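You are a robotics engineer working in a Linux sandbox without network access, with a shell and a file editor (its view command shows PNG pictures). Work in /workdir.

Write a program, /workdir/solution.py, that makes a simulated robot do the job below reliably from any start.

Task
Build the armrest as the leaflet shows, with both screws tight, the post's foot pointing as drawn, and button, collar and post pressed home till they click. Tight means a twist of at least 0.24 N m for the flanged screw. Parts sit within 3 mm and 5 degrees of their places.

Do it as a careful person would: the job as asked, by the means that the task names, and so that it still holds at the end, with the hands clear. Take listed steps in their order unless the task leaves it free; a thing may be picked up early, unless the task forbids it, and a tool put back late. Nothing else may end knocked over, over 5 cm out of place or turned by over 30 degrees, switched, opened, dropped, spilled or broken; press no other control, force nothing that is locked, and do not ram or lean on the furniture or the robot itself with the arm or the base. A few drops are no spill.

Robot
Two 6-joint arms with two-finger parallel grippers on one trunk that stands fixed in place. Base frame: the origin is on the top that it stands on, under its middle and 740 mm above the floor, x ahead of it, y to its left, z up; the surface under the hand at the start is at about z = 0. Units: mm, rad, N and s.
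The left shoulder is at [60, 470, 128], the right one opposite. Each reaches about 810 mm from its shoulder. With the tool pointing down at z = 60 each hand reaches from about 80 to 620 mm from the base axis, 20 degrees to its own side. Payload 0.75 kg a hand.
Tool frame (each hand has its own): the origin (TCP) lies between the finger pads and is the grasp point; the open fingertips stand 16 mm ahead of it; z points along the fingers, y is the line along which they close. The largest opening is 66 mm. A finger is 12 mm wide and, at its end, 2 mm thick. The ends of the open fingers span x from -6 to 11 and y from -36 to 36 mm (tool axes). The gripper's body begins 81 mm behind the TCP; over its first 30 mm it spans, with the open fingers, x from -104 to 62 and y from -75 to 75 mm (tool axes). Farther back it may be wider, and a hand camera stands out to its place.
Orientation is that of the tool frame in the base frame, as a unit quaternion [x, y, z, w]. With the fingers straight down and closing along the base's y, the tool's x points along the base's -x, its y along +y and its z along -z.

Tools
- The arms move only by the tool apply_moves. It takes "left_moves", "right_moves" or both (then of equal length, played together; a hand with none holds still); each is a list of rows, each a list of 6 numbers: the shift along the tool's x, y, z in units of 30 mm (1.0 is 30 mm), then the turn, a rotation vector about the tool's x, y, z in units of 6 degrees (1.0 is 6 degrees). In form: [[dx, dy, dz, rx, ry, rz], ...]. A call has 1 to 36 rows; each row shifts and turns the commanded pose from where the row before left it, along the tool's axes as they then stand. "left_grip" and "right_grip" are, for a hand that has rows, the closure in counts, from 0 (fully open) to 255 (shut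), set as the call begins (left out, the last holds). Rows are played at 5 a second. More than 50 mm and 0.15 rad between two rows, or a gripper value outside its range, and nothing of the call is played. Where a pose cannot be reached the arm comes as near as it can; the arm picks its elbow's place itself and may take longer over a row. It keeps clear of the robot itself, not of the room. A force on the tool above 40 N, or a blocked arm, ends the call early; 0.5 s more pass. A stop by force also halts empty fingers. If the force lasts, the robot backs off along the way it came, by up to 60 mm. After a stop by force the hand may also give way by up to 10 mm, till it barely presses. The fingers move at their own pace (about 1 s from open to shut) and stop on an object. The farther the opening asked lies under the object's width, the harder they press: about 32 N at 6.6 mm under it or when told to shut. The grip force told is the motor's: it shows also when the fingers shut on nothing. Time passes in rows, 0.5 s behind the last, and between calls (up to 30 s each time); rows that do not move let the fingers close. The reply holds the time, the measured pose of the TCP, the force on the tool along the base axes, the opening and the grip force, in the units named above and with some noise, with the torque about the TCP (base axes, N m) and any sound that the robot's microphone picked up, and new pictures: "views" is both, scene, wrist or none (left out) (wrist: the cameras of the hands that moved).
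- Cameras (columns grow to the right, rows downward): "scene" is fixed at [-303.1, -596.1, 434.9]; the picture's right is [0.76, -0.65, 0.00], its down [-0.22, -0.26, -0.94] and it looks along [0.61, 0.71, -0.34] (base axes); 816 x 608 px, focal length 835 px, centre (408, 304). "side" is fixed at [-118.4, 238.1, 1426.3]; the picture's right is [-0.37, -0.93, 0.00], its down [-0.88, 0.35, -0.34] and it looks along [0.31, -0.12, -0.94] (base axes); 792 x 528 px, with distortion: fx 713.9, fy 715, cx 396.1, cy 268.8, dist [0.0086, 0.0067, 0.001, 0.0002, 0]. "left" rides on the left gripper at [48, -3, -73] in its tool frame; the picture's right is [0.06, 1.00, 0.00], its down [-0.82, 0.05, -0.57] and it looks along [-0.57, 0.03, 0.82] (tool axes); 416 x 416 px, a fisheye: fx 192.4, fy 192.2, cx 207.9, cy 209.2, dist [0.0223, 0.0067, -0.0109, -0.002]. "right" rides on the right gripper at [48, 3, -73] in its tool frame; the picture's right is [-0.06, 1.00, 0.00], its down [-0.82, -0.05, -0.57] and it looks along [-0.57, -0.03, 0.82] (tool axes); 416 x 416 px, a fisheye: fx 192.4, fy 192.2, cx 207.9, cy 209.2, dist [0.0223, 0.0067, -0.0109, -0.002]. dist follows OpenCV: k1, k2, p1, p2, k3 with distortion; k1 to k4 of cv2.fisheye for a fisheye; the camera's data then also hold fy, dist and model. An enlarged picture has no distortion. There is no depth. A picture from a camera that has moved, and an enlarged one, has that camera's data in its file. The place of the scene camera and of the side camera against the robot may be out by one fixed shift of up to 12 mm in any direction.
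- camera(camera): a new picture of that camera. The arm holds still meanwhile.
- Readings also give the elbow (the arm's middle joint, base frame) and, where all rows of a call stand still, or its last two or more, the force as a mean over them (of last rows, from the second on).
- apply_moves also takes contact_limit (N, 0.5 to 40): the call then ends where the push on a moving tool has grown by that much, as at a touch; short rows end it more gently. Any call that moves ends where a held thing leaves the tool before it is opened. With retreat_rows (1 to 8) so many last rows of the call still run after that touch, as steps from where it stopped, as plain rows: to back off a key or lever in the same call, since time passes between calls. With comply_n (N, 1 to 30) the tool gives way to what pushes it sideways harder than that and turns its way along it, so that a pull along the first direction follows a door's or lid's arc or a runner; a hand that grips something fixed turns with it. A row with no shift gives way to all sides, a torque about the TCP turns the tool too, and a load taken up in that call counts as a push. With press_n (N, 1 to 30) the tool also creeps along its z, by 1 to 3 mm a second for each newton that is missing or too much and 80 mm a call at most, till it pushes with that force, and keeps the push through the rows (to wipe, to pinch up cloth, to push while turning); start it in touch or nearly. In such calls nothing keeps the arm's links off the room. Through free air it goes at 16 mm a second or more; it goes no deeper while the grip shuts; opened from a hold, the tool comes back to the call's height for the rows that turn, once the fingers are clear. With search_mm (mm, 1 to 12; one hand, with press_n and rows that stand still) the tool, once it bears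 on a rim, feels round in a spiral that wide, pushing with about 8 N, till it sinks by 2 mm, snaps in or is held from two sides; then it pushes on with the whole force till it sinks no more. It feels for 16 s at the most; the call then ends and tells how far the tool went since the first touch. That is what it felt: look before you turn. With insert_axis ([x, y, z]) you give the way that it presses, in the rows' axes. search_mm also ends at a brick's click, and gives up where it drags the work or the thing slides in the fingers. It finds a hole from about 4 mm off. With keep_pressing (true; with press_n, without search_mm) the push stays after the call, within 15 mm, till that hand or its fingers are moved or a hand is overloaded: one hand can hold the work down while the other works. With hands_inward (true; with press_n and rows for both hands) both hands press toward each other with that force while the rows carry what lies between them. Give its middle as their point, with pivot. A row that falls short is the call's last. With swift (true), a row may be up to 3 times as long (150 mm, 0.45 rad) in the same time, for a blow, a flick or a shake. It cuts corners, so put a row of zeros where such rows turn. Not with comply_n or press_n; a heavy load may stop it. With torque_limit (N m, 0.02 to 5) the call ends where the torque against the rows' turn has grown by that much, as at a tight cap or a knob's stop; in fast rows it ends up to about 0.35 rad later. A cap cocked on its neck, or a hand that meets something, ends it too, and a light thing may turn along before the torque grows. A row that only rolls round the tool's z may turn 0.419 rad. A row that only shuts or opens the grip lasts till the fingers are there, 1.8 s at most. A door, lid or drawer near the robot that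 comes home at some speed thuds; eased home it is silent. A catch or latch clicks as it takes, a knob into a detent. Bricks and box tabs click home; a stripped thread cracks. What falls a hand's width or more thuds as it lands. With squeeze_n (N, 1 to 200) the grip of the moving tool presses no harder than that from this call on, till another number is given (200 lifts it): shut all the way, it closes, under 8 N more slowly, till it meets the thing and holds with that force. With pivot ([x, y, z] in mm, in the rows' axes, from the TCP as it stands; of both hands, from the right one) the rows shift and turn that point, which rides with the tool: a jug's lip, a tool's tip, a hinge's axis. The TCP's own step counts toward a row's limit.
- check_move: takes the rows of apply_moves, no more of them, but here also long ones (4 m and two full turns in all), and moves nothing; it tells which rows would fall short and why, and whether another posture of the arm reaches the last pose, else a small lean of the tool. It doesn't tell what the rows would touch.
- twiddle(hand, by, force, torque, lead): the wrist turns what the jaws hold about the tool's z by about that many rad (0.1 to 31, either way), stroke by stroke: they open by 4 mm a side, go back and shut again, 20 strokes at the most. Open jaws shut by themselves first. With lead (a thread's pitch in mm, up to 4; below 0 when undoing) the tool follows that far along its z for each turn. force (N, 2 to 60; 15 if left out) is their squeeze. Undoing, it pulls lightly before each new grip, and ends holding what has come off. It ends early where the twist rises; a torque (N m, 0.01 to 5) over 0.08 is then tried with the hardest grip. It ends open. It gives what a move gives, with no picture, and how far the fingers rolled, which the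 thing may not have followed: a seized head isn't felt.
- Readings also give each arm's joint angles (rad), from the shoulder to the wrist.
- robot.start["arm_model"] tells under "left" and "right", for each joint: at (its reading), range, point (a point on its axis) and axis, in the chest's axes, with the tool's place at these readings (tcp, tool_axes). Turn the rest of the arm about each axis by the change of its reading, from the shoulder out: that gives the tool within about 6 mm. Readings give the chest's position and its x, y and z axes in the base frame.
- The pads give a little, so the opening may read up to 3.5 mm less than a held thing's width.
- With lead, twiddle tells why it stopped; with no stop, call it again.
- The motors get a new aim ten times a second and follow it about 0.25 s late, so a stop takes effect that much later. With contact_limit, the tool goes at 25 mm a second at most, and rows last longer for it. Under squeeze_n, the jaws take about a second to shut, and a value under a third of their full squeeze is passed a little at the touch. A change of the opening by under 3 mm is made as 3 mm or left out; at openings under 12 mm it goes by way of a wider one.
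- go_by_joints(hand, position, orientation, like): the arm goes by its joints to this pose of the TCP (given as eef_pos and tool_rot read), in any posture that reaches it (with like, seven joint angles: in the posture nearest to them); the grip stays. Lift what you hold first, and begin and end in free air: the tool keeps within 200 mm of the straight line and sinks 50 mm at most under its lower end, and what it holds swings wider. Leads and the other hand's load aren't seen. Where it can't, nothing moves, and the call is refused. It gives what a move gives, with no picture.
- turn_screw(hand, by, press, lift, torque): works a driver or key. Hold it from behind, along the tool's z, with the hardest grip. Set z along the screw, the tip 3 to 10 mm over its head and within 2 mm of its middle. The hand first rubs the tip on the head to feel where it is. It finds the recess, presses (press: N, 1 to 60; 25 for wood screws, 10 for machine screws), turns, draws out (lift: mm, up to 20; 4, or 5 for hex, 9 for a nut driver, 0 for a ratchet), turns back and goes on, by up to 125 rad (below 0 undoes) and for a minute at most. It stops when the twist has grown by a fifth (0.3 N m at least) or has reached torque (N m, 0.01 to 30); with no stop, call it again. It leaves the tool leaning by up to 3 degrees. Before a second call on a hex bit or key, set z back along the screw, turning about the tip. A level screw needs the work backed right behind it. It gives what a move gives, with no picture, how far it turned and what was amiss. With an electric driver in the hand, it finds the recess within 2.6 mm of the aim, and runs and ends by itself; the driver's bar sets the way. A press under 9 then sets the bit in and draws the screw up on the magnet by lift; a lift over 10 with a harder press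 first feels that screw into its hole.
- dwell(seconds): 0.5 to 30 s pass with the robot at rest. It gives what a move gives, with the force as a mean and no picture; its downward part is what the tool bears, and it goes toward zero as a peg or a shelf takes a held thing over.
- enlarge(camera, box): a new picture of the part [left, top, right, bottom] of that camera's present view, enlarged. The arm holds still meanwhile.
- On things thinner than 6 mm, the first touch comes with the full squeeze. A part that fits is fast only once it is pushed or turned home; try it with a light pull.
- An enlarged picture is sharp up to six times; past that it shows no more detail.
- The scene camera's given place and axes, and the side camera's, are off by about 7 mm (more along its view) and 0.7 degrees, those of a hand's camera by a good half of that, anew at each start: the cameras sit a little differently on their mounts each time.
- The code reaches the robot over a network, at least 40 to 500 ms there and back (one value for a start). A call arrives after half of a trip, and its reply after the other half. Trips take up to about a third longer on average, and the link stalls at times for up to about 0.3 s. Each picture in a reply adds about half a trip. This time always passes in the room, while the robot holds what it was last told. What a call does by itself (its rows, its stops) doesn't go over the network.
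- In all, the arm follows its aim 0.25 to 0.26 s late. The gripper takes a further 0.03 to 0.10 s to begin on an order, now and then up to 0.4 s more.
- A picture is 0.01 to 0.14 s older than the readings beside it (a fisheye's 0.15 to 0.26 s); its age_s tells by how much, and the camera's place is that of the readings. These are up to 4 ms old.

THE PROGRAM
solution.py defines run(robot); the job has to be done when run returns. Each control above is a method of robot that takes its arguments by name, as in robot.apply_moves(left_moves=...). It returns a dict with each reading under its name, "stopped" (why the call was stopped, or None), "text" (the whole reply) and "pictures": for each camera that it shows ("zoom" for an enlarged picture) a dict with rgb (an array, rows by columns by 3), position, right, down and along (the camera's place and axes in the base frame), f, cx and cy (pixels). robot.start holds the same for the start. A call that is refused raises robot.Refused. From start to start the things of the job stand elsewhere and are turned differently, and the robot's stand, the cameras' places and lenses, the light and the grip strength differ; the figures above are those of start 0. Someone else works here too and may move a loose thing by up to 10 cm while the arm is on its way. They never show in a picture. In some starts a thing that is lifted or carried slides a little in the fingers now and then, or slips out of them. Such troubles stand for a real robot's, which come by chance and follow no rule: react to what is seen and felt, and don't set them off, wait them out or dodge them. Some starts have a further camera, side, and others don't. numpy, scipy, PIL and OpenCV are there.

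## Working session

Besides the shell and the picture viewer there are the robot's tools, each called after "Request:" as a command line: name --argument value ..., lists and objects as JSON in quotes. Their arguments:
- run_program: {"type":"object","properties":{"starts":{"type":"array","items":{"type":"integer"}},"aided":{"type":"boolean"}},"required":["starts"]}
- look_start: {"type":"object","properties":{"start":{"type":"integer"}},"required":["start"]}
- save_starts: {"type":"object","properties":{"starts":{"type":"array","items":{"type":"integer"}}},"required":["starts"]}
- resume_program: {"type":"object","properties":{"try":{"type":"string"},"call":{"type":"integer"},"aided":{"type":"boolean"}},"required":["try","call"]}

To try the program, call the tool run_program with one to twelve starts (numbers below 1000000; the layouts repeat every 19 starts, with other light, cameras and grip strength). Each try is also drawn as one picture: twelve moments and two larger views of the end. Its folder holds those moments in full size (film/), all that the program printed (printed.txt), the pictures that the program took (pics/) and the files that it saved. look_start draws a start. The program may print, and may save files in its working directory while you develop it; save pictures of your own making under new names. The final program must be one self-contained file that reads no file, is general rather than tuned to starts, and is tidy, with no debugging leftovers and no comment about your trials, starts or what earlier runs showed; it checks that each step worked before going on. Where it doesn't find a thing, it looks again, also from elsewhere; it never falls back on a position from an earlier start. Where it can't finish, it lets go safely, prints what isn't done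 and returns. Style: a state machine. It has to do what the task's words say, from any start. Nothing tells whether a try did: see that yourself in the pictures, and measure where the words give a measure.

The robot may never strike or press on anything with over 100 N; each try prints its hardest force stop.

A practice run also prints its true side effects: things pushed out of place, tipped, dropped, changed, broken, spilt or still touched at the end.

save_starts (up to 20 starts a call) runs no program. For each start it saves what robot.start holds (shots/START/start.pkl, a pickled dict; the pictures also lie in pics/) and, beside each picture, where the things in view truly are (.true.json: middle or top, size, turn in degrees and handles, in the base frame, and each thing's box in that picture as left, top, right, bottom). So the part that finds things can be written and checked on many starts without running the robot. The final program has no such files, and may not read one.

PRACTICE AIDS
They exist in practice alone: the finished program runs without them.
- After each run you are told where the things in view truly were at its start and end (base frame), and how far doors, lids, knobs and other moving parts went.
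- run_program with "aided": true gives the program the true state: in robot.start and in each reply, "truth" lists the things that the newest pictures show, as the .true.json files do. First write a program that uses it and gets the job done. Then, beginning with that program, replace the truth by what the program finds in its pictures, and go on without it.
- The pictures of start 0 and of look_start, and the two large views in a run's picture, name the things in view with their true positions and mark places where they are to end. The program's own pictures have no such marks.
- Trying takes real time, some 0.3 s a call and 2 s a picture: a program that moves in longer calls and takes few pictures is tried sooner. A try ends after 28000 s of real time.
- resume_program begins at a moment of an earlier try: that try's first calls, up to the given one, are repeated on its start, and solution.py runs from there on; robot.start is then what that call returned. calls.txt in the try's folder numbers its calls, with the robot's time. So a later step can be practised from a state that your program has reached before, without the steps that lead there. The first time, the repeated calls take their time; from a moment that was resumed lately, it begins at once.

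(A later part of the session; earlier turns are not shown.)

```bash
cd /workdir; cat dev/m_plan.py dev/m_move.py dev/m_find.py
```

```text
from m_hand import *
from m_parts import *


# ---------------------------------------------------------------------------
# Planning: clearance, routes, and stances for taking and leaving parts
# ---------------------------------------------------------------------------
class Room:
    """The solids that one arm has to keep clear of."""

    def __init__(self, placed, balls=()):
        solids = []
        for shape, T in placed:
            solids += [(apply(T, middle), T[:3, :3], half, False) for middle, half in shape.boxes]
            solids += [(apply(T, (x, y, (z0 + z1) / 2)), T[:3, :3], vec(r, r, (z1 - z0) / 2), True) for x, y, r, z0, z1 in shape.drums]
        solids += [(ball[:3], np.eye(3), np.full(3, ball[3]), True) for ball in balls]
        self.middles, self.axes, self.halves, self.drums = (np.array(column) for column in zip(*solids))

    def distances(self, points, chosen):
        local = np.abs((points[None] - self.middles[chosen, None]) @ self.axes[chosen])
        drums = self.drums[chosen]
        local[drums, :, 0] = np.hypot(local[drums, :, 0], local[drums, :, 1])
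        local[drums, :, 1] = 0
        out = local - self.halves[chosen, None]
        return np.linalg.norm(np.maximum(out, 0), axis=2) + np.minimum(out.max(2), 0)

    def clearance(self, balls, far=60.0):
        """The least distance of any of the balls from any solid, up to `far`."""
        middle = balls[:, :3].mean(0)
        extent = (np.linalg.norm(balls[:, :3] - middle, axis=1) + balls[:, 3]).max()
        near = np.flatnonzero(self.distances(middle[None], slice(None))[:, 0] < extent + far)
        return min(far, (self.distances(balls[:, :3], near) - balls[:, 3]).min()) if len(near) else far


def placed_balls(T, balls):
    return np.c_[apply(T, balls[:, :3]), balls[:, 3]]


def arm_balls(hand, q):
    """Balls along the upper arm and the forearm."""
    q = q + hand.calibration.bend(q)
    elbow, wrist = hand.chain.links(q)[:2]
    shoulder = hand.chain.shoulder
    corner = shoulder + 300 * (rot_z(q[0]) @ rot_y(q[1]))[:, 2]
    centres = np.r_[np.linspace(shoulder, corner, 6), np.linspace(elbow, wrist, 7)]
    return np.c_[centres + hand.calibration.x[9:12], np.full(len(centres), 28.0)]


class Stance:
    """One hand at one grasp of a part in one place: joints there, backed off, and lifted."""
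    BACK = 42.0

    def __init__(self, hand, grasp, place, joints, opening, cost):
        self.hand, self.grasp, self.place, self.opening, self.cost = hand, grasp, place, opening, cost
        self.q, self.backed, self.lifted = joints
        self.T = place @ grasp.tool


class Planner:
    POSTURE = vec(0, 0.3, 1.3, 0, 1.5, 0)

    def __init__(self, cell, hand, thing=None):
        """Plans for this hand, with the thing it is about to move left out of the room."""
        self.cell, self.hand, self.thing = cell, hand, thing
        placed = [(t.kind.shape, t.T) for t in cell.things if t.T is not None and t is not thing and t is not hand.held]
        self.solids = placed + [(cell.jig_shape, cell.jig), (cell.wall_shape, cell.jig)]
        self.room = Room(self.solids)

    def joints(self, T, near=None):
        """Joint angles for a pose in the usual posture, well off the arm's limits."""
        hand = self.hand
        reach = T[:3, 3] - hand.chain.hand * T[:3, 2] - hand.chain.shoulder
        if np.linalg.norm(reach) > 640 or math.hypot(*reach[:2]) < 120 or math.hypot(*(T[:3, 3] - hand.chain.shoulder)[:2]) < 170:
            return None
        q = hand.joints_for(T, self.POSTURE if near is None else near, 0.12)
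        if q is None or q[4] < 0.3 or abs(q[3]) > 2.3 or self.stretch(q) > 599:
            return None
        return q

    def stretch(self, q):
        return np.linalg.norm(self.hand.chain.links(q + self.hand.calibration.bend(q))[1] - self.hand.chain.shoulder)

    def stance(self, grasp, place, lift=30.0, plays=(7, 5, 3.5)):
        """The stance for this grasp and place if the hand has room for it, else None."""
        T = place @ grasp.tool
        if T[2, 2] > (0.1 if T[2, 3] > 50 else -0.5) or abs(T[2, 1]) > (0.14 if self.thing.kind.round else 0.5):
            return None
        joints = []
        for goal in (T, T @ pose(-Stance.BACK * EZ), shifted(T, lift * EZ)):
            joints.append(self.joints(goal, joints[0] if joints else None))
            if joints[-1] is None or np.abs(joints[-1] - joints[0]).max() > 1.0:
                return None
        if self.room.clearance(arm_balls(self.hand, joints[0])) < 5:
            return None
        own = Room([(self.thing.kind.shape, place)])
        for play in plays:
            opening = min(Hand.OPEN, round(grasp.width + 2 * play))
            balls = hand_balls(opening)
            margins = np.interp(balls[:, 2], (-80, -20, 16), (7, 3, 1))
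            low = placed_balls(T, balls)
            if (low[:, 2] - low[:, 3] - 2 * (margins - 1)).min() < 0.8:
                return None
            balls = np.c_[balls[:, :3], balls[:, 3] + margins]
            swept = np.vstack([placed_balls(T @ pose(-back * EZ), balls) for back in (0, 12, 28)])
            room = self.room.clearance(swept, 10)
            if room > 0 and own.clearance(swept, 10) > 0:
                stretch = max(self.stretch(q) for q in joints)
                cost = (grasp.least_cost(place) + (max(0, stretch - 560) / 25) ** 2 + (plays[0] - play) / 2
                        + 1.5 * max(0, 1 - room / 8) + max(0, abs(joints[0][5]) - 2.2) + 2 * max(0, 0.7 - joints[0][4]))
                return Stance(self.hand, grasp, place, joints, opening, cost)
        return None

    def cheapest(self, offers, places, **options):
        """The best stance at any of the places, or None. `offers` tells what each grasp costs elsewhere."""
        pairs = [(extra + grasp.least_cost(place), grasp, place) for grasp, extra in offers.items() for place in places]
        best = None
        for least, grasp, place in sorted(pairs, key=lambda pair: pair[0]):
            if best and least > best.cost - 0.05:
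                break
            stance = self.stance(grasp, place, **options)
            if stance:
                stance.cost += offers[grasp]
                best = stance if not best or stance.cost < best.cost else best
        return best

    def stances(self, places, **options):
        """The cheapest stance for each grasp that has one."""
        found = {grasp: self.cheapest({grasp: 0}, places, **options) for grasp in self.thing.kind.grasps}
        return {grasp: stance for grasp, stance in found.items() if stance}

    def vantage(self, point, far, turn, slant=14):
        """Joint angles from which the camera sees a point `slant` off the tool's axis, the hand turned by about `turn`."""
        hand = self.hand
        outward = about(EZ, heading(point - hand.chain.shoulder))
        for lean, swing in sorted(((a, b) for a in (0, 15, 30, 45, -15) for b in (0, 30, -30, 70, -70)), key=lambda o: math.hypot(2 * o[0], o[1])):
            R = outward @ about(EY, -lean) @ about(EZ, turn + swing) @ DOWN
            T = pose(point - R @ (hand.mount[:3, 3] + far * about(EY, -slant) @ EZ), R)
            q = self.joints(T)
            if q is not None and self.margin(q, hand.balls(Hand.OPEN), self.room) > 18:
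                return q
        return None

    # -- routes ------------------------------------------------------------
    def margin(self, q, balls, room):
        """Clearance of the hand, its load and the arm; the bench counts half."""
        moved = placed_balls(self.hand.calibration.forward(q), balls)
        return min(room.clearance(moved, 35), room.clearance(arm_balls(self.hand, q), 35) + 10, (moved[:, 2] - moved[:, 3]).min() / 2)

    def raised(self, q, height):
        """The same pose higher up, drawn in toward the shoulder where the reach asks for it."""
        T = self.hand.calibration.forward(q)
        inward = unit((self.hand.chain.shoulder - T[:3, 3]) * (1, 1, 0))
        for pull in (0, 0.25, 0.5, 0.8):
            found = self.joints(shifted(T, height * (EZ + pull * inward)), q)
            if found is not None and np.abs(found - q).max() < 1.2:
                return found
        return None

    def route(self, goal, opening):
        """Joint angles along a roomy way to the goal, or None."""
        hand, start = self.hand, self.hand.q
        balls = hand.balls(opening)
        other = self.cell.other(hand)
        room = Room(self.solids, np.r_[arm_balls(other, other.q), placed_balls(other.T, hand_balls(66)[-21:])] + (0, 0, 0, 15))
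        least = min(8, self.margin(start, balls, room) - 1.5, self.margin(goal, balls, room) - 1.5)
        legs = {}

        def leg(a, b):
            key = a.tobytes() + b.tobytes()
            if key not in legs:
                length = max(apart(hand.chain.forward(a), hand.chain.forward(b))[0], 200 * np.abs(b - a).max())
                path = np.linspace(a, b, int(length / 14) + 2)[1:]
                cost = length
                for q in path:
                    margin = self.margin(q, balls, room)
                    cost += length / len(path) * 12 * max(0, 1 - margin / 32) ** 2 if margin > least else math.inf
                    if cost == math.inf:
                        break
                legs[key] = (cost, list(path))
            return legs[key]

        def ends(q):
            return [[]] + [[up] for up in (self.raised(q, height) for height in (45, 100, 170)) if up is not None]

        firsts, lasts, best = ends(start), ends(goal), (math.inf, None)
        detours = [[]] + [[self.POSTURE * (0, 1, 1, 1, 1, 0) + (start + goal) / 2 * (1, 0, 0, 0, 0, 1) - (0, back, 0, 0, -back, 0)]
                          for back in (0.1, 0.35, 0.6)]
        for detour in detours:
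            for first in firsts:
                for last in lasts:
                    points = [start] + first + detour + last + [goal]
                    cost, path = 25.0 * len(points), []
                        if cost < best[0]:
                            cost, path = cost + leg(a, b)[0], path + leg(a, b)[1]
                    best = min(best, (cost, path), key=lambda option: option[0])
            if best[1] is not None:
                break
        return best[1]
from m_find import *


# ---------------------------------------------------------------------------
# Going places and looking
# ---------------------------------------------------------------------------
class Mover(Cell):
    PARKED = {"left": pose((340, 380, 250), about(EZ, -20) @ DOWN), "right": pose((300, -430, 250), about(EZ, 20) @ DOWN)}

    def park(self, hand):
        if apart(hand.T, self.PARKED[hand.side])[0] > 40:
            self.drive(hand, hand.joints_for(self.PARKED[hand.side], Planner.POSTURE))

    def drive(self, hand, goal, opening=None):
        path = Planner(self, hand).route(goal, max(hand.opening, opening or 0))
        if path is None:
            raise Trouble(f"no free way for the {hand.side} hand")
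        hand.take_aim()
        hand.glide(path, 28 if hand.held else 42, opening=opening)

    def travel(self, hand, goal, opening=None):
        self.park(self.other(hand))
        self.drive(hand, goal, opening)

    def retreat(self, hand):
        """Lifts the hand, and what it holds, out of whatever it stands in."""
        planner = Planner(self, hand)
        for _ in range(7):
            if planner.margin(hand.q, hand.balls(hand.opening), planner.room) > 9:
                return
            path = None if hand.held else hand.line(hand.T @ pose(-25 * EZ))
            path = path or hand.line(shifted(hand.T, 25 * EZ)) or [planner.raised(hand.q, 25)]
            if path[0] is None:
                return
            hand.glide(path, 7, free=False)

    def look(self, hand, *spots):
        """A wide picture and close ones of (point, radius); the jig in them corrects the hand."""
        hand.pause()
        hand.picture()
        for point, radius in spots:
            hand.picture(point, radius)
        return self.sight_jig(hand)

    def glance(self, point, far, turn, slant=14, hands=None):
        """Looks at a point with the nearest hand that can; tells which one did."""
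        for hand in hands or sorted(self.hands, key=lambda hand: np.linalg.norm(point - hand.chain.shoulder)):
            q = Planner(self, hand).vantage(point, far, turn if hand.side == "right" else -turn, slant)
            if q is not None:
                self.travel(hand, q, Hand.OPEN)
                self.look(hand, (point, 45) if far < 220 else (apply(self.jig, (-20, 0, 10)), 170))
                return hand
        return None

    def sight(self, view, skip=None):
        """The picture sorted by colour, with all known things in it accounted for."""
        sight = Sight(view)
        sight.explain(self.jig_shape, self.jig, self.jig_spots)
        for thing in self.things:
            if thing.T is not None and thing is not skip:
                sight.explain(thing.kind.shape, self.where(thing))
        sight.sort((50, -500), self.jig[:2, 3] + (140 if self.leaflet.T is None else 330, 560))
        return sight

    def match(self, hand, thing, start, prior, reach=25, turns=(0,), count=None):
        """Fits a thing to the hand's closest pictures, from a pose that may be a little off."""
        shape, others = thing.kind.shape, self.screens(thing)
        views = sorted(hand.views, key=lambda view: view.f)[-(count or 1 + (thing.kind.radius > 40)):]
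        starts = [start, search_shape(views[-1], shape, start, reach, others, turns, EZ, blur=2.5)[1]]
        fits = [fit_shape(views, shape, T, prior, others, (10, 6, 3, 2), start) for T in starts]
        return max(fits, key=lambda fit: fit.share - 0.2 * fit.rms)

    def refit(self, hand, thing, slack=1.5):
        """Measures a part of the armrest in the hand's present pictures."""
        fit = self.match(hand, thing, thing.T, spread((slack, slack, 0.1), (0.05, 0.05, slack / 3)), 12)
        self.note("refit", hand, thing, fit)
        if fit.share > 0.45 and fit.count > 12:
            thing.T = fit.T
        return fit
from m_cell import *


# ---------------------------------------------------------------------------
# Finding things by their colours and outlines
# ---------------------------------------------------------------------------
def tints(view):
    """Per pixel, on a log scale: red against blue, green against both, and brightness."""
    red, green, blue = np.log(view.smooth + 8).transpose(2, 0, 1)
    return np.dstack([red - blue, green - (red + blue) / 2, (red + green + blue) / 3])


def level_grid(xs, ys, height):
    return np.stack(np.meshgrid(xs, ys, [height], indexing="ij"), -1)[:, :, 0].astype(float)


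def find_jig(view, shape):
    """The jig as one picture shows it, found by the blue pad in its cradle."""
    grid = level_grid(np.arange(100, 600, 4), np.arange(-350, 400, 4), PAD_TOP - 3)
    pixels = view.project(grid)
    tint, shown = sample(tints(view), pixels), view.shows(pixels)
    if shown.sum() < 500:
        return Fit(np.eye(4))
    bench = np.percentile(tint[shown], 60, axis=0)
    warm, bright = tint[..., 0] - bench[0], tint[..., 2] - bench[2]
    votes = np.float32(shown * (1.0 * (warm < -0.62) * (bright > -0.7) - 0.5 * (warm > -0.2)))
    offsets, best = level_grid(np.arange(-140, 141, 4), np.arange(-140, 141, 4), 0), (0.0, None)
    for yaw in range(-30, 31, 3):
        inside = np.all(np.abs(offsets @ about(EZ, yaw)) < (43, 118, 1), -1)
        score = cv2.filter2D(votes, -1, np.float32(inside / inside.sum()), borderType=cv2.BORDER_CONSTANT)
        if score.max() > best[0]:
            best = (score.max(), pose(grid.reshape(-1, 3)[score.argmax()] * (1, 1, 0), about(EZ, yaw)))
    if best[0] < 0.2:
        return Fit(np.eye(4))
    fits = []
    for turn in (-4, 0, 4):
        start = best[1] @ pose(R=about(EZ, turn))
        start = search_shape(view, shape, start, 20, turns=range(-4, 5, 2))[1]
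        fits.append(fit_shape([view], shape, start, spread(15, 2), reach=(6, 4, 3, 2)))
    return max(fits, key=lambda fit: fit.share - 0.3 * fit.rms)


def ramp(values, low, high):
    return np.clip((values - low) / (high - low), 0, 1).astype(np.float32)


class Sight:
    """A hand's picture at half size, sorted by colour against the bench round about."""

    def __init__(self, view):
        self.view, self.eye = view, view.T[:3, 3]
        self.rays = view.rays(np.stack(np.meshgrid(np.arange(0, view.width, 2), np.arange(0, view.height, 2)), -1))
        self.valid = view.valid[::2, ::2] > 0
        self.floor = self.eye + self.rays * (self.eye[2] / np.maximum(-self.rays[..., 2:], 1e-3))
        self.depth = np.full(self.valid.shape, np.inf)      # how far off the nearest known thing is
        self.claimed = np.zeros_like(self.valid)            # where a known part's colour is to be expected
        self.maps = {}

    def sort(self, low, high):
        """Works out the colours, given the corners of the bench."""
        self.within = np.all((self.floor[..., :2] > low) & (self.floor[..., :2] < high), -1)
        tint, bench = tints(self.view)[::2, ::2], self.valid & self.within & np.isinf(self.depth)
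        bench = bench if bench.sum() > 200 else np.ones_like(bench)
        usual = np.percentile(tint[bench], 60, axis=0)
        plain = np.float32(bench & np.all(np.abs(tint - usual) < (0.17, 0.06, 0.45), -1))[..., None]
        blurred = cv2.GaussianBlur(np.dstack([tint * plain, plain]), (0, 0), 14)
        warm, green, bright = (tint - (blurred[..., :3] + 0.02 * usual) / (blurred[..., 3:] + 0.02)).transpose(2, 0, 1)
        grey = ramp(-warm, 0.08, 0.19) * ramp(warm + 0.1 * bright, -0.72, -0.58) * ramp(-green, -0.2, -0.12)
        dark = np.maximum(ramp(-bright, 0.7, 0.95) * ramp(-warm, -0.3, -0.15), grey * ramp(-bright, 0.15, 0.4))
        self.maps = {"grey": grey, "dark": np.maximum(dark, 0.4 * grey), "black": np.maximum(dark, 0.7 * grey),
                     "pale": grey * ramp(bright, -0.65, -0.35), "white": grey * ramp(bright, 0.0, 0.2),
                     "orange": ramp(warm, 0.32, 0.48) * ramp(-green, -0.19, -0.13),
                     "yellow": ramp(warm, 0.05, 0.2) * ramp(green, 0.11, 0.19)}
        self.maps["bench"] = 1 - np.max([grey, dark, ramp(np.abs(warm), 0.35, 0.5), ramp(np.abs(green), 0.11, 0.19)], 0)

    def distances(self, shape, T, grow=0.0):
        """How far off the shape is at each pixel."""
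        eye, rays = apply(inv(T), self.eye), self.rays @ T[:3, :3]
        middle, radius = shape.ball()
        near = rays @ (middle - eye) > math.sqrt(max((middle - eye) @ (middle - eye) - (radius + grow) ** 2, 0))
        near |= np.linalg.norm(middle - eye) < radius + grow
        found = np.full(near.shape, np.inf)
        found[near] = shape.entry(eye, rays[near], grow)
        return found

    def explain(self, shape, T, claim=None):
        """Takes in a known thing; its colour counts for nothing else, or only that of `claim`."""
        self.depth = np.minimum(self.depth, self.distances(shape, T, -1.0))
        self.claimed |= np.isfinite(self.distances(claim or shape, T, 3.0))

    def patches(self):
        """The middles and areas of the patches on the bench that nothing known explains."""
        far = np.linalg.norm(self.floor - self.eye, axis=2)
        strange = (1 - self.maps["bench"]) * (self.valid & self.within & ~self.claimed & (far < 560))
        labels, count = ndimage.label(strange > 0.3, np.ones((3, 3)))
        found = []
        for k in range(1, count + 1):
            chosen = labels == k
            area = (strange[chosen] * (2 * far[chosen] / self.view.f) ** 2).sum()
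            middle = np.average(self.floor[chosen], 0, strange[chosen])
            found.append((middle + (self.eye - middle) * 10 / self.eye[2], area))
        return [(middle, area) for middle, area in found if area > 30]

    def read(self, colour, points):
        """How much of a colour there is at each point, and how much that reading counts."""
        pixels = self.view.project(points)
        col, row = np.clip(np.rint(pixels / 2), 0, len(self.valid) - 1).astype(int).T
        far = np.linalg.norm(points - self.eye, axis=1)
        weight = self.view.shows(pixels, 0) * (far < self.depth[row, col] + 6) * np.minimum(1, (350 / far) ** 2)
        return self.maps[colour][row, col], weight * np.where(self.claimed[row, col], 0.15, 1)

    def overlap(self, kind, T):
        """Pixels of the part's colour that it covers, pixels that it covers, and pixels of its colour beside it."""
        colour = np.max([self.maps[name] for name in kind.marks], 0) * (self.valid & ~self.claimed)
        distances = self.distances(kind.shape, T)
        covered = np.isfinite(distances) & (distances < self.depth + 6) & self.valid & ~self.claimed
        beside = np.isfinite(self.distances(kind.shape, T, 9)) & ~covered
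        return vec(colour[covered].sum(), covered.sum(), colour[beside].sum())


def agreement(sights, kind, T):
    """How well a thing's outline and the patch of its colour agree, from 0 to 1."""
    hit, covered, beside = sum(sight.overlap(kind, T) for sight in sights)
    return hit / (covered + beside + 5)


def likeness(sights, marks, axes, origins):
    """How well a thing's marks have their colours, for one set of axes at many places."""
    total, count = 0.0, 0
    for colour, points in marks.items():
        spots = (origins[:, None] + points @ axes.T).reshape(-1, 3)
        value, weight = np.array([sight.read(colour, spots) for sight in sights]).transpose(1, 0, 2)
        total += (((value * weight).sum(0) + 0.04) / (weight.sum(0) + 0.1)).reshape(len(origins), -1).sum(1)
        count += len(points)
    return total / count


def propose(sights, kind, rest, places, yaws):
    """The likeliest poses of a thing that rests in this way on one of these places."""
    colour, points = next(iter(kind.marks.items()))
    anchor, few = points[0], {name: marks[1::3] for name, marks in kind.marks.items()}
    places = places + apply(rest, anchor)[2] * EZ
    places = places[np.argsort(-likeness(sights, {colour: np.zeros((1, 3))}, np.eye(3), places))[:1500]]
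    found = []
    for yaw in [0] if kind.round and abs(rest[2, 2]) > 0.99 else yaws:
        R = about(EZ, yaw) @ rest[:3, :3]
        origins = places - R @ anchor
        origins = origins[np.argsort(-likeness(sights, few, R, origins))[:150]]
        scores = likeness(sights, kind.marks, R, origins)
        top = origins[scores.argmax()]
        alike = (scores > scores.max() - 0.02) & (np.linalg.norm((origins - top) * (1, 1, 50), axis=1) < 0.3 * kind.radius + 3)
        found.append((scores.max(), pose(origins[alike].mean(0), R)))
    kept = []
    for score, T in sorted(found, key=lambda option: -option[0]):
        if score > 0.35 and all(apart(T @ twin, other)[1] > 18 for other in kept for twin in kind.twins[:1 if kind.round else 4]):
            kept.append(T)
    return kept[:6]


def scored(sights, kind, fit):
    """The fit with its score, up to 2: the share of its edges that were found, and how its colour agrees."""
    fit.score = fit.share * min(1, fit.count / 40) + agreement(sights, kind, fit.T)
    return fit


def recognise(sights, kind, places, screens, yaws=range(0, 360, 10)):
    """For each way that a thing can rest, the pose that suits the pictures best, with its score."""
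    views, fits = [sight.view for sight in sights], []
    prior = spread((8, 8, 2 * kind.lean - 1.5), (kind.lean, kind.lean, 10))
    for rest in kind.rests:
        options = [(agreement(sights, kind, T), T) for T in propose(sights, kind, rest, places, yaws)]
        options = [T for value, T in sorted(options, key=lambda option: -option[0])[:3] if value > 0.2]
        tried = [fit_shape(views, kind.shape, T, prior, screens, (9, 6, 4, 2.5)) for T in options]
        fits.append(max((scored(sights, kind, fit) for fit in tried), key=lambda fit: fit.score, default=Fit(rest)))
    return fits


def footings(shape, T, middle, half, step):
    """Places round a point where a small part could rest: on the bench, or on top of a fixed shape."""
    span = np.arange(-half, half + 1, step)
    grid = level_grid(middle[0] + span, middle[1] + span, 0)
    eye = middle + 1e5 * EZ
    rays = (grid.reshape(-1, 3) - eye) @ T[:3, :3]
    tops = np.maximum(eye[2] * (1 - shape.entry(apply(inv(T), eye), rays, 0)), 0).round().reshape(grid.shape[:2])
    size = int(20 / step) | 1
    return np.concatenate([grid[ndimage.maximum_filter(tops == top, size)] + top * EZ for top in np.unique(tops)])
```

```bash
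cd /workdir; cat dev/m_stock.py dev/m_skill.py
```

```text
from m_move import *


# ---------------------------------------------------------------------------
# Taking stock: finding the jig, the leaflet and every loose thing
# ---------------------------------------------------------------------------
class Finder(Mover):
    # Rounds of points to look at from afar, in the jig's frame, each with the hand's turn.
    OUTLOOKS = ([(-170, -130, 15), (130, -140, 70), (-170, 130, 15), (130, 140, 70)],
                [(0, -330, 40), (150, -20, 40), (-200, -260, -30), (-190, 0, 60), (0, 330, 40)])

    def find_fixtures(self, pictures):
        """Lays the jig's frame by the given pictures, then ties both hands to it. Returns their wide views."""
        fits = {name: find_jig(View(picture), self.jig_shape) for name, picture in pictures.items()}
        fits = {name: fit for name, fit in fits.items() if fit.share > 0.5}
        if self.jig is None:
            if not fits:
                raise Trouble("the pad is not to be seen")
            yaw = np.average([heading(fit.T[:3, 0]) for fit in fits.values()], weights=[1 if name in self.lens else 20 for name in fits])
            self.jig = pose(np.mean([fit.p for fit in fits.values()], 0) * (1, 1, 0), about(EZ, yaw))
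            self.pad.T = self.jig.copy()
        for hand in self.hands:
            hand.pause(opening=Hand.OPEN)
            hand.calibrate_mount()
            self.look(hand, (apply(self.jig, (-20, 0, 10)), 170))
        views = [hand.views[0] for hand in self.hands]
        self.find_leaflet(views)
        return views

    def find_leaflet(self, views):
        """The leaflet's stand is the one tall thing near the work."""
        self.leaflet.T = None
        sights = [self.sight(view) for view in views]
        places = level_grid(self.jig[0, 3] + np.arange(90, 280, 5), np.arange(-520, 100, 5), 0).reshape(-1, 3)
        for T in propose(sights, LEAFLET, LEAFLET.rests[0], places, range(-20, 21, 2))[:1]:
            fit = fit_shape(views, LEAFLET.shape, T, spread((8, 8, 0.5), (0.3, 0.3, 3)), self.screens(), (8, 5, 3))
            self.note("leaflet", None, fit.p, fit.share, likeness(sights, LEAFLET.marks, fit.T[:3, :3], fit.p[None])[0])
            if likeness(sights, LEAFLET.marks, fit.T[:3, :3], fit.p[None])[0] > 0.5:
                self.leaflet.T = fit.T
                return
        raise Trouble("the leaflet is not to be seen")

    def missing(self):
        return [thing for thing in self.things if thing.T is None]

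    def search(self, views=()):
        """Looks for all missing things: first where they last were, then all over the bench."""
        views, tried = list(views), []
        rounds = [[(thing.last * (1, 1, 0), turn) for thing in self.missing() if thing.last is not None for turn in (10, 80)]]
        rounds += [[(apply(self.jig, (x, y, 0)), turn) for x, y, turn in outlooks] for outlooks in self.OUTLOOKS]
        for outlooks in rounds:
            if outlooks and self.missing():
                for point, turn in outlooks:
                    hand = self.glance(point, 290, turn)
                    views += hand.views[:1] if hand else []
                for thing in self.missing():
                    if thing.kind.levels and views:
                        self.spot_large(thing, views)
                self.spot_small(views, tried)

    def spot_large(self, thing, views):
        sights, best = [self.sight(view) for view in views], Fit(np.eye(4))
        for k, level in enumerate(thing.kind.levels):
            if best.score < (1.6 if k == 1 else 1.3):
                places = level_grid(np.arange(60, 720, 6), np.arange(-500, 560, 6), level).reshape(-1, 3)
                best = max(recognise(sights, thing.kind, places, self.screens()) + [best], key=lambda fit: fit.score)
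        self.note("large", None, thing, best)
        if best.score > 1.1:
            thing.T = best.T

    def spot_small(self, views, tried):
        """Goes to the patches that most views agree on and sees what they are."""
        for _ in range(9):
            if all(thing.kind.levels for thing in self.missing()):
                return
            patches = [(*middle, min(1, area / 120), k) for k, view in enumerate(views)
                       for middle, area in self.sight(view).patches()
                       if area < 6000 and all(np.linalg.norm(middle - spot) > 24 for spot in tried)]
            if not patches:
                return
            points, weights, owners = np.split(np.array(patches), (3, 4), 1)
            near = (np.linalg.norm(points[:, None] - points, axis=2) < 20) * weights.T
            support = sum((near * (owners.T == k)).max(1) for k in range(len(views)))
            if support.max() < 0.6:
                return
            tried.append(np.average(points, 0, near[support.argmax()]))
            self.examine(tried[-1], views, min(support.max(), 4))

    def examine(self, spot, views, support):
        """Tells from close by, and if need be from several sides, which small part lies at a spot, and how."""
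        loose = [thing for thing in self.things if not thing.fixed and not thing.kind.levels]
        places = footings(self.jig_shape, self.jig, spot, 34, 2)
        for thing in (self.plate, self.sleeve):
            if thing.fixed:
                tops = footings(thing.kind.shape, thing.T, spot, 34, 2)
                places = np.r_[places, tops[tops[:, 2] > 0]]
        sights, options, ranked = [], [], []
        for turn in (70, -10, 130):
            hand = self.glance(spot, 190, turn, 28)
            if hand is None:
                continue
            views.append(hand.views[0])
            sights.append(self.sight(hand.views[-1]))
            for kind in dict.fromkeys(thing.kind for thing in loose):
                fits = recognise(sights[-1:], kind, places, self.screens(), range(0, 360, 15))
                options += [(kind, rest, fit.T) for rest, fit in enumerate(fits) if fit.score > 0.45]
            ranked = sorted(((self.weigh(sights, kind, T) + 0.15 * (rest == 0), kind.name, rest, k)
                             for k, (kind, rest, T) in enumerate(options)), reverse=True)
            self.note("examine", hand, spot, support, [(name, rest, round(score, 2)) for score, name, rest, _ in ranked[:4]], [(options[k][0], options[k][2]) for *_, k in ranked[:1]])
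            if not ranked or ranked[0][0] < 0.6:
                return
            rival = next((option[0] for option in ranked if option[1:3] != ranked[0][1:3]), 0)
            if ranked[0][0] > 1.9 - 0.5 * len(sights) and ranked[0][0] - rival > 0.35 / len(sights) ** 2:
                break
        if ranked and ranked[0][0] + 0.15 * support > 1.3:
            kind, _, T = options[ranked[0][3]]
            thing = min((thing for thing in loose if thing.kind is kind),
                        key=lambda thing: -1 if thing.T is None else np.linalg.norm(thing.middle - spot))
            if thing.T is None or ranked[0][0] > 1.6:
                thing.T = T

    def weigh(self, sights, kind, T):
        """The mean score of a pose over pictures that may each be a little off."""
        prior = spread((2.5, 2.5, 1), (kind.lean, kind.lean, 4))
        fits = [fit_shape([sight.view], kind.shape, T, prior, self.screens(), (9, 6, 4, 2.5)) for sight in sights]
        return np.mean([scored([sight], kind, fit).score for sight, fit in zip(sights, fits)])

    def find_studs(self):
        """Measures just where the pad's studs stand."""
        hand = self.glance(apply(self.pad.T, (0, 0, STUD_TOP)), 210, 20)
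        if hand is None:
            raise Trouble("no hand can look at the pad")
        for y in (STUD, -STUD):
            hand.picture(apply(self.pad.T, (0, y, 45)), 18)
        if self.refit(hand, self.pad, 2.5).share < 0.45:
            raise Trouble("the pad's studs are not to be seen")
from m_stock import *


# ---------------------------------------------------------------------------
# Handling: taking a part, turning it over if need be, putting it down
# ---------------------------------------------------------------------------
class Handler(Finder):
    SNUG = (4, 2.5)         # how far each finger opens where a part is let go

    def inspect(self, hand, thing):
        """Measures a loose thing from where the hand stands; tells whether it is still there."""
        kind = thing.kind
        self.look(hand, (thing.middle, kind.radius + 16))
        prior = spread((8, 8, 1 + kind.lean), (kind.lean, kind.lean, 8), offset=thing.middle - thing.T[:3, 3])
        fit = self.match(hand, thing, thing.T, prior, 70, (0,) if kind.round else (-6, -3, 0, 3, 6))
        fit = scored([self.sight(hand.views[-1], thing)], kind, fit)
        self.note("inspect", hand, thing, fit)
        if fit.score > 0.75:
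            thing.T = fit.T
        else:
            thing.lose()
        return thing.T is not None

    def measure_hold(self, hand):
        """Measures how the part sits in the fingers, from the present pictures; it may have slid or swung."""
        T, thing = hand.T, hand.held
        place, pinch = T @ hand.hold, apply(T @ hand.hold, hand.source.grasp.point)
        fit = self.match(hand, thing, place, spread((2, 0.8, 2), (2, 5, 2), T[:3, :3], pinch - place[:3, 3]))
        if fit.share < 0.6:
            prior = spread((4, 0.8, 4), (3, 10, 3), T[:3, :3], pinch - place[:3, 3])
            for swing, drop in itertools.product((0, 7, -7, 16, -16, 30, -30), (0, 5)):
                start = pose(pinch - drop * EZ, about(T[:3, 1], swing)) @ pose(-pinch) @ place
                other = self.match(hand, thing, start, prior, 45)
                fit = other if other.share > fit.share + 0.08 and other.count > 0.7 * fit.count else fit
        self.note("hold", hand, thing, fit)
        if fit.share > 0.35:
            hand.hold = inv(T) @ fit.T
        return fit.share > 0.35

    def tool_for(self, hand, place):
        """The tool's pose that puts the held part at a place."""
        return hand.held.kind.nearest(place, hand.T @ hand.hold) @ inv(hand.hold)

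    # -- taking --------------------------------------------------------------
    def fetch(self, thing, offers):
        """Takes a thing with one of the grasps that `offers` lists, with their costs, for each hand."""
        for _ in range(7):
            if thing.T is None:
                self.search()
            if thing.T is None:
                self.move_aside(self.post, f"the {thing.kind.name} is nowhere to be seen")
                continue
            take = self.best_take(thing, thing.T, offers)
            if take is None:
                self.rearrange(thing, offers)
            elif self.pick(thing, take):
                return take.hand
        raise Trouble(f"the {thing.kind.name} could not be taken")

    def best_take(self, thing, place, offers):
        takes = [Planner(self, hand, thing).cheapest(costs, thing.kind.alike(place)) for hand, costs in offers.items()]
        return min((take for take in takes if take), key=lambda take: take.cost, default=None)

    def pick(self, thing, stance):
        """Tells whether the thing is in the hand; if not, where it lies has been measured anew."""
        hand, grasp = stance.hand, stance.grasp
        self.note("pick", hand, thing.kind.name, grasp.width, angle(stance.T[:3, 2], -EZ), stance.cost, stance.opening)
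        self.travel(hand, stance.backed, stance.opening)
        if not self.inspect(hand, thing):
            return False
        place = thing.kind.nearest(thing.T, stance.place)
        T = place @ grasp.tool
        far, turn = apart(T, stance.T)
        if far > 12 or turn > 12 or (max(far, turn) > 3 and not Planner(self, hand, thing).stance(grasp, place)):
            return False
        hand.move(T @ pose(-16 * EZ))
        hand.settle(T @ pose(-16 * EZ), TIP, 1.8, 2, within=4)
        hand.move(T, 6)
        hand.settle(T, TIP, 1.0, 1.5, within=1.0)
        hold = inv(hand.T) @ place
        self.note("at grasp", hand, gap(hand.T @ pose(TIP), T @ pose(TIP))[:3], hand.force)
        hand.pause(opening=0, squeeze_n=200)
        hand.pause()
        self.note("closed", hand, hand.opening, hand.squeeze, grasp.width)
        if abs(hand.opening - grasp.width + 1.5) > 4:
            hand.pause(opening=stance.opening)
            hand.move(hand.T @ pose(-Stance.BACK * EZ), 8)
            thing.lose()
            return False
        stance.place, stance.T = place, T
        hand.held, hand.hold, hand.source = thing, shifted(hold, -apply(hold, grasp.point)[1] * EY), stance
        hand.move(shifted(hand.T, 28 * EZ), 8)
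        if not self.still_holds(hand):
            raise Trouble(f"the {thing.kind.name} slipped out of the fingers")
        return True

    def still_holds(self, hand):
        """Whether the fingers still have their part; if not, it counts as lost."""
        if hand.held and hand.opening < 2:
            hand.held.T = self.where(hand.held)
            hand.held.lose()
            hand.held = None
        return hand.held is not None

    # -- putting down ----------------------------------------------------------
    def release(self, hand, opening):
        hand.held.T = self.where(hand.held)
        hand.pause(opening=opening)
        hand.held = None
        hand.move(hand.T @ pose(-Stance.BACK * EZ), 10)

    def put(self, stance):
        """Sets the held thing down gently in this stance."""
        hand, thing = stance.hand, stance.hand.held
        self.travel(hand, stance.lifted)
        self.look(hand, (apply(self.where(thing), thing.kind.middle), thing.kind.radius + 14))
        self.measure_hold(hand)
        T = self.tool_for(hand, stance.place)
        if max(apart(T, stance.T)) > 20 or hand.line(hand.over(T, TIP, 8)) is None:
            T = stance.T
        hand.move(hand.over(T, TIP, 8), 6)
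        hand.lower(apply(T, TIP)[2], TIP, 5)
        self.note("put", hand, thing.kind.name, apply(hand.T, TIP) - apply(T, TIP), hand.force)
        self.release(hand, stance.opening)

    def free_spots(self, thing):
        """Roomy spots on the bench, the handiest first."""
        room = Planner(self, self.hands[0], thing).room
        grid = level_grid(np.arange(140, 500, 15), np.arange(-420, 421, 15), 0).reshape(-1, 3)
        free = room.distances(grid + 10 * EZ, slice(None)).min(0)
        reach = np.min([np.linalg.norm(grid - hand.chain.shoulder, axis=1) for hand in self.hands], 0)
        worth = np.minimum(free, thing.kind.radius + 45) - 0.06 * np.linalg.norm(grid - thing.middle, axis=1)
        worth[(free < 0.4 * thing.kind.radius + 22) | (reach < 260) | (reach > 540)] = -np.inf
        for _ in range(10):
            if np.isfinite(worth.max()):
                spot = grid[worth.argmax()]
                worth[np.linalg.norm(grid - spot, axis=1) < 70] = -np.inf
                yield spot

    def placings(self, thing, spot):
        """The poses in which a thing can be let go on a spot, each with the pose that it then rests in."""
        kind, room = thing.kind, Planner(self, self.hands[0], thing).room
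        for start in kind.rests + kind.topples:
            rest = max(kind.rests, key=lambda rest: np.sum(rest[:3, :3] * start[:3, :3]))
            for yaw in [0] if kind.round and abs(start[2, 2]) > 0.99 else range(0, 360, 30):
                spin = pose(spot, about(EZ, yaw))
                if room.clearance(Thing(kind, spin @ start).balls(), 20) > 12:
                    yield spin @ start, spin @ rest

    def plan_shift(self, thing, offers=None):
        """Stances that take a thing to a free spot; with `offers`, so that one of those grasps then suits it."""
        planners = [Planner(self, hand, thing) for hand in self.hands]
        takes = {planner: planner.stances(thing.kind.alike(thing.T)) for planner in planners}
        plans = []
        for count, spot in enumerate(self.free_spots(thing) if any(takes.values()) else ()):
            for place, rest in self.placings(thing, spot):
                puts = [(planner.cheapest({grasp: take.cost for grasp, take in found.items()}, thing.kind.alike(place), plays=self.SNUG), found)
                        for planner, found in takes.items()]
                for put, found in puts:
                    onward = put and (self.best_take(thing, rest, offers) if offers else put)
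                    if onward:
                        plans.append((put.cost + onward.cost + count / 2, found[put.grasp], put))
            if plans and count >= 3:
                break
        return min(plans, key=lambda plan: plan[0])[1:] if plans else None

    def shift(self, thing, plan):
        """Carries out such a plan. Things that lay close may have been propped, so they are looked for anew."""
        take, put = plan
        if self.pick(thing, take):
            near = Room([(thing.kind.shape, take.place)])
            self.put(put)
            for other in self.things:
                if not other.fixed and other.T is not None and (other is thing or near.clearance(other.balls()) < 4):
                    other.lose()
            self.search()

    def move_aside(self, thing, reason):
        plan = None if thing is None or thing.fixed or thing.T is None else self.plan_shift(thing)
        if plan is None:
            raise Trouble(reason)
        self.shift(thing, plan)

    def rearrange(self, thing, offers):
        """Lays a thing so that it can be taken as needed, or clears away the part that is in the way."""
        plan = self.plan_shift(thing, offers)
        if plan:
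            return self.shift(thing, plan)
        others = [t for t in self.things if t not in (thing, self.driver) and not t.fixed and t.T is not None]
        gaps = {other: Room([(other.kind.shape, other.T)]).clearance(thing.balls(), 90) for other in others}
        nearest = min((other for other in others if gaps[other] < 80), key=gaps.get, default=None)
        return self.move_aside(nearest, f"no hand can take the {thing.kind.name} as it lies")

    def put_back(self, hand):
        """Sets the held thing down where it was taken, or on a free spot if that was on the armrest."""
        thing, stance = hand.held, hand.source
        if thing is not self.driver and apply(stance.place, thing.kind.points)[:, 2].min() > 30:
            planner = Planner(self, hand, thing)
            puts = (planner.cheapest({stance.grasp: 0}, [T for place, _ in self.placings(thing, spot) for T in thing.kind.alike(place)],
                                     plays=self.SNUG) for spot in self.free_spots(thing))
            stance = next((put for put in puts if put), stance)
        self.put(stance)
```

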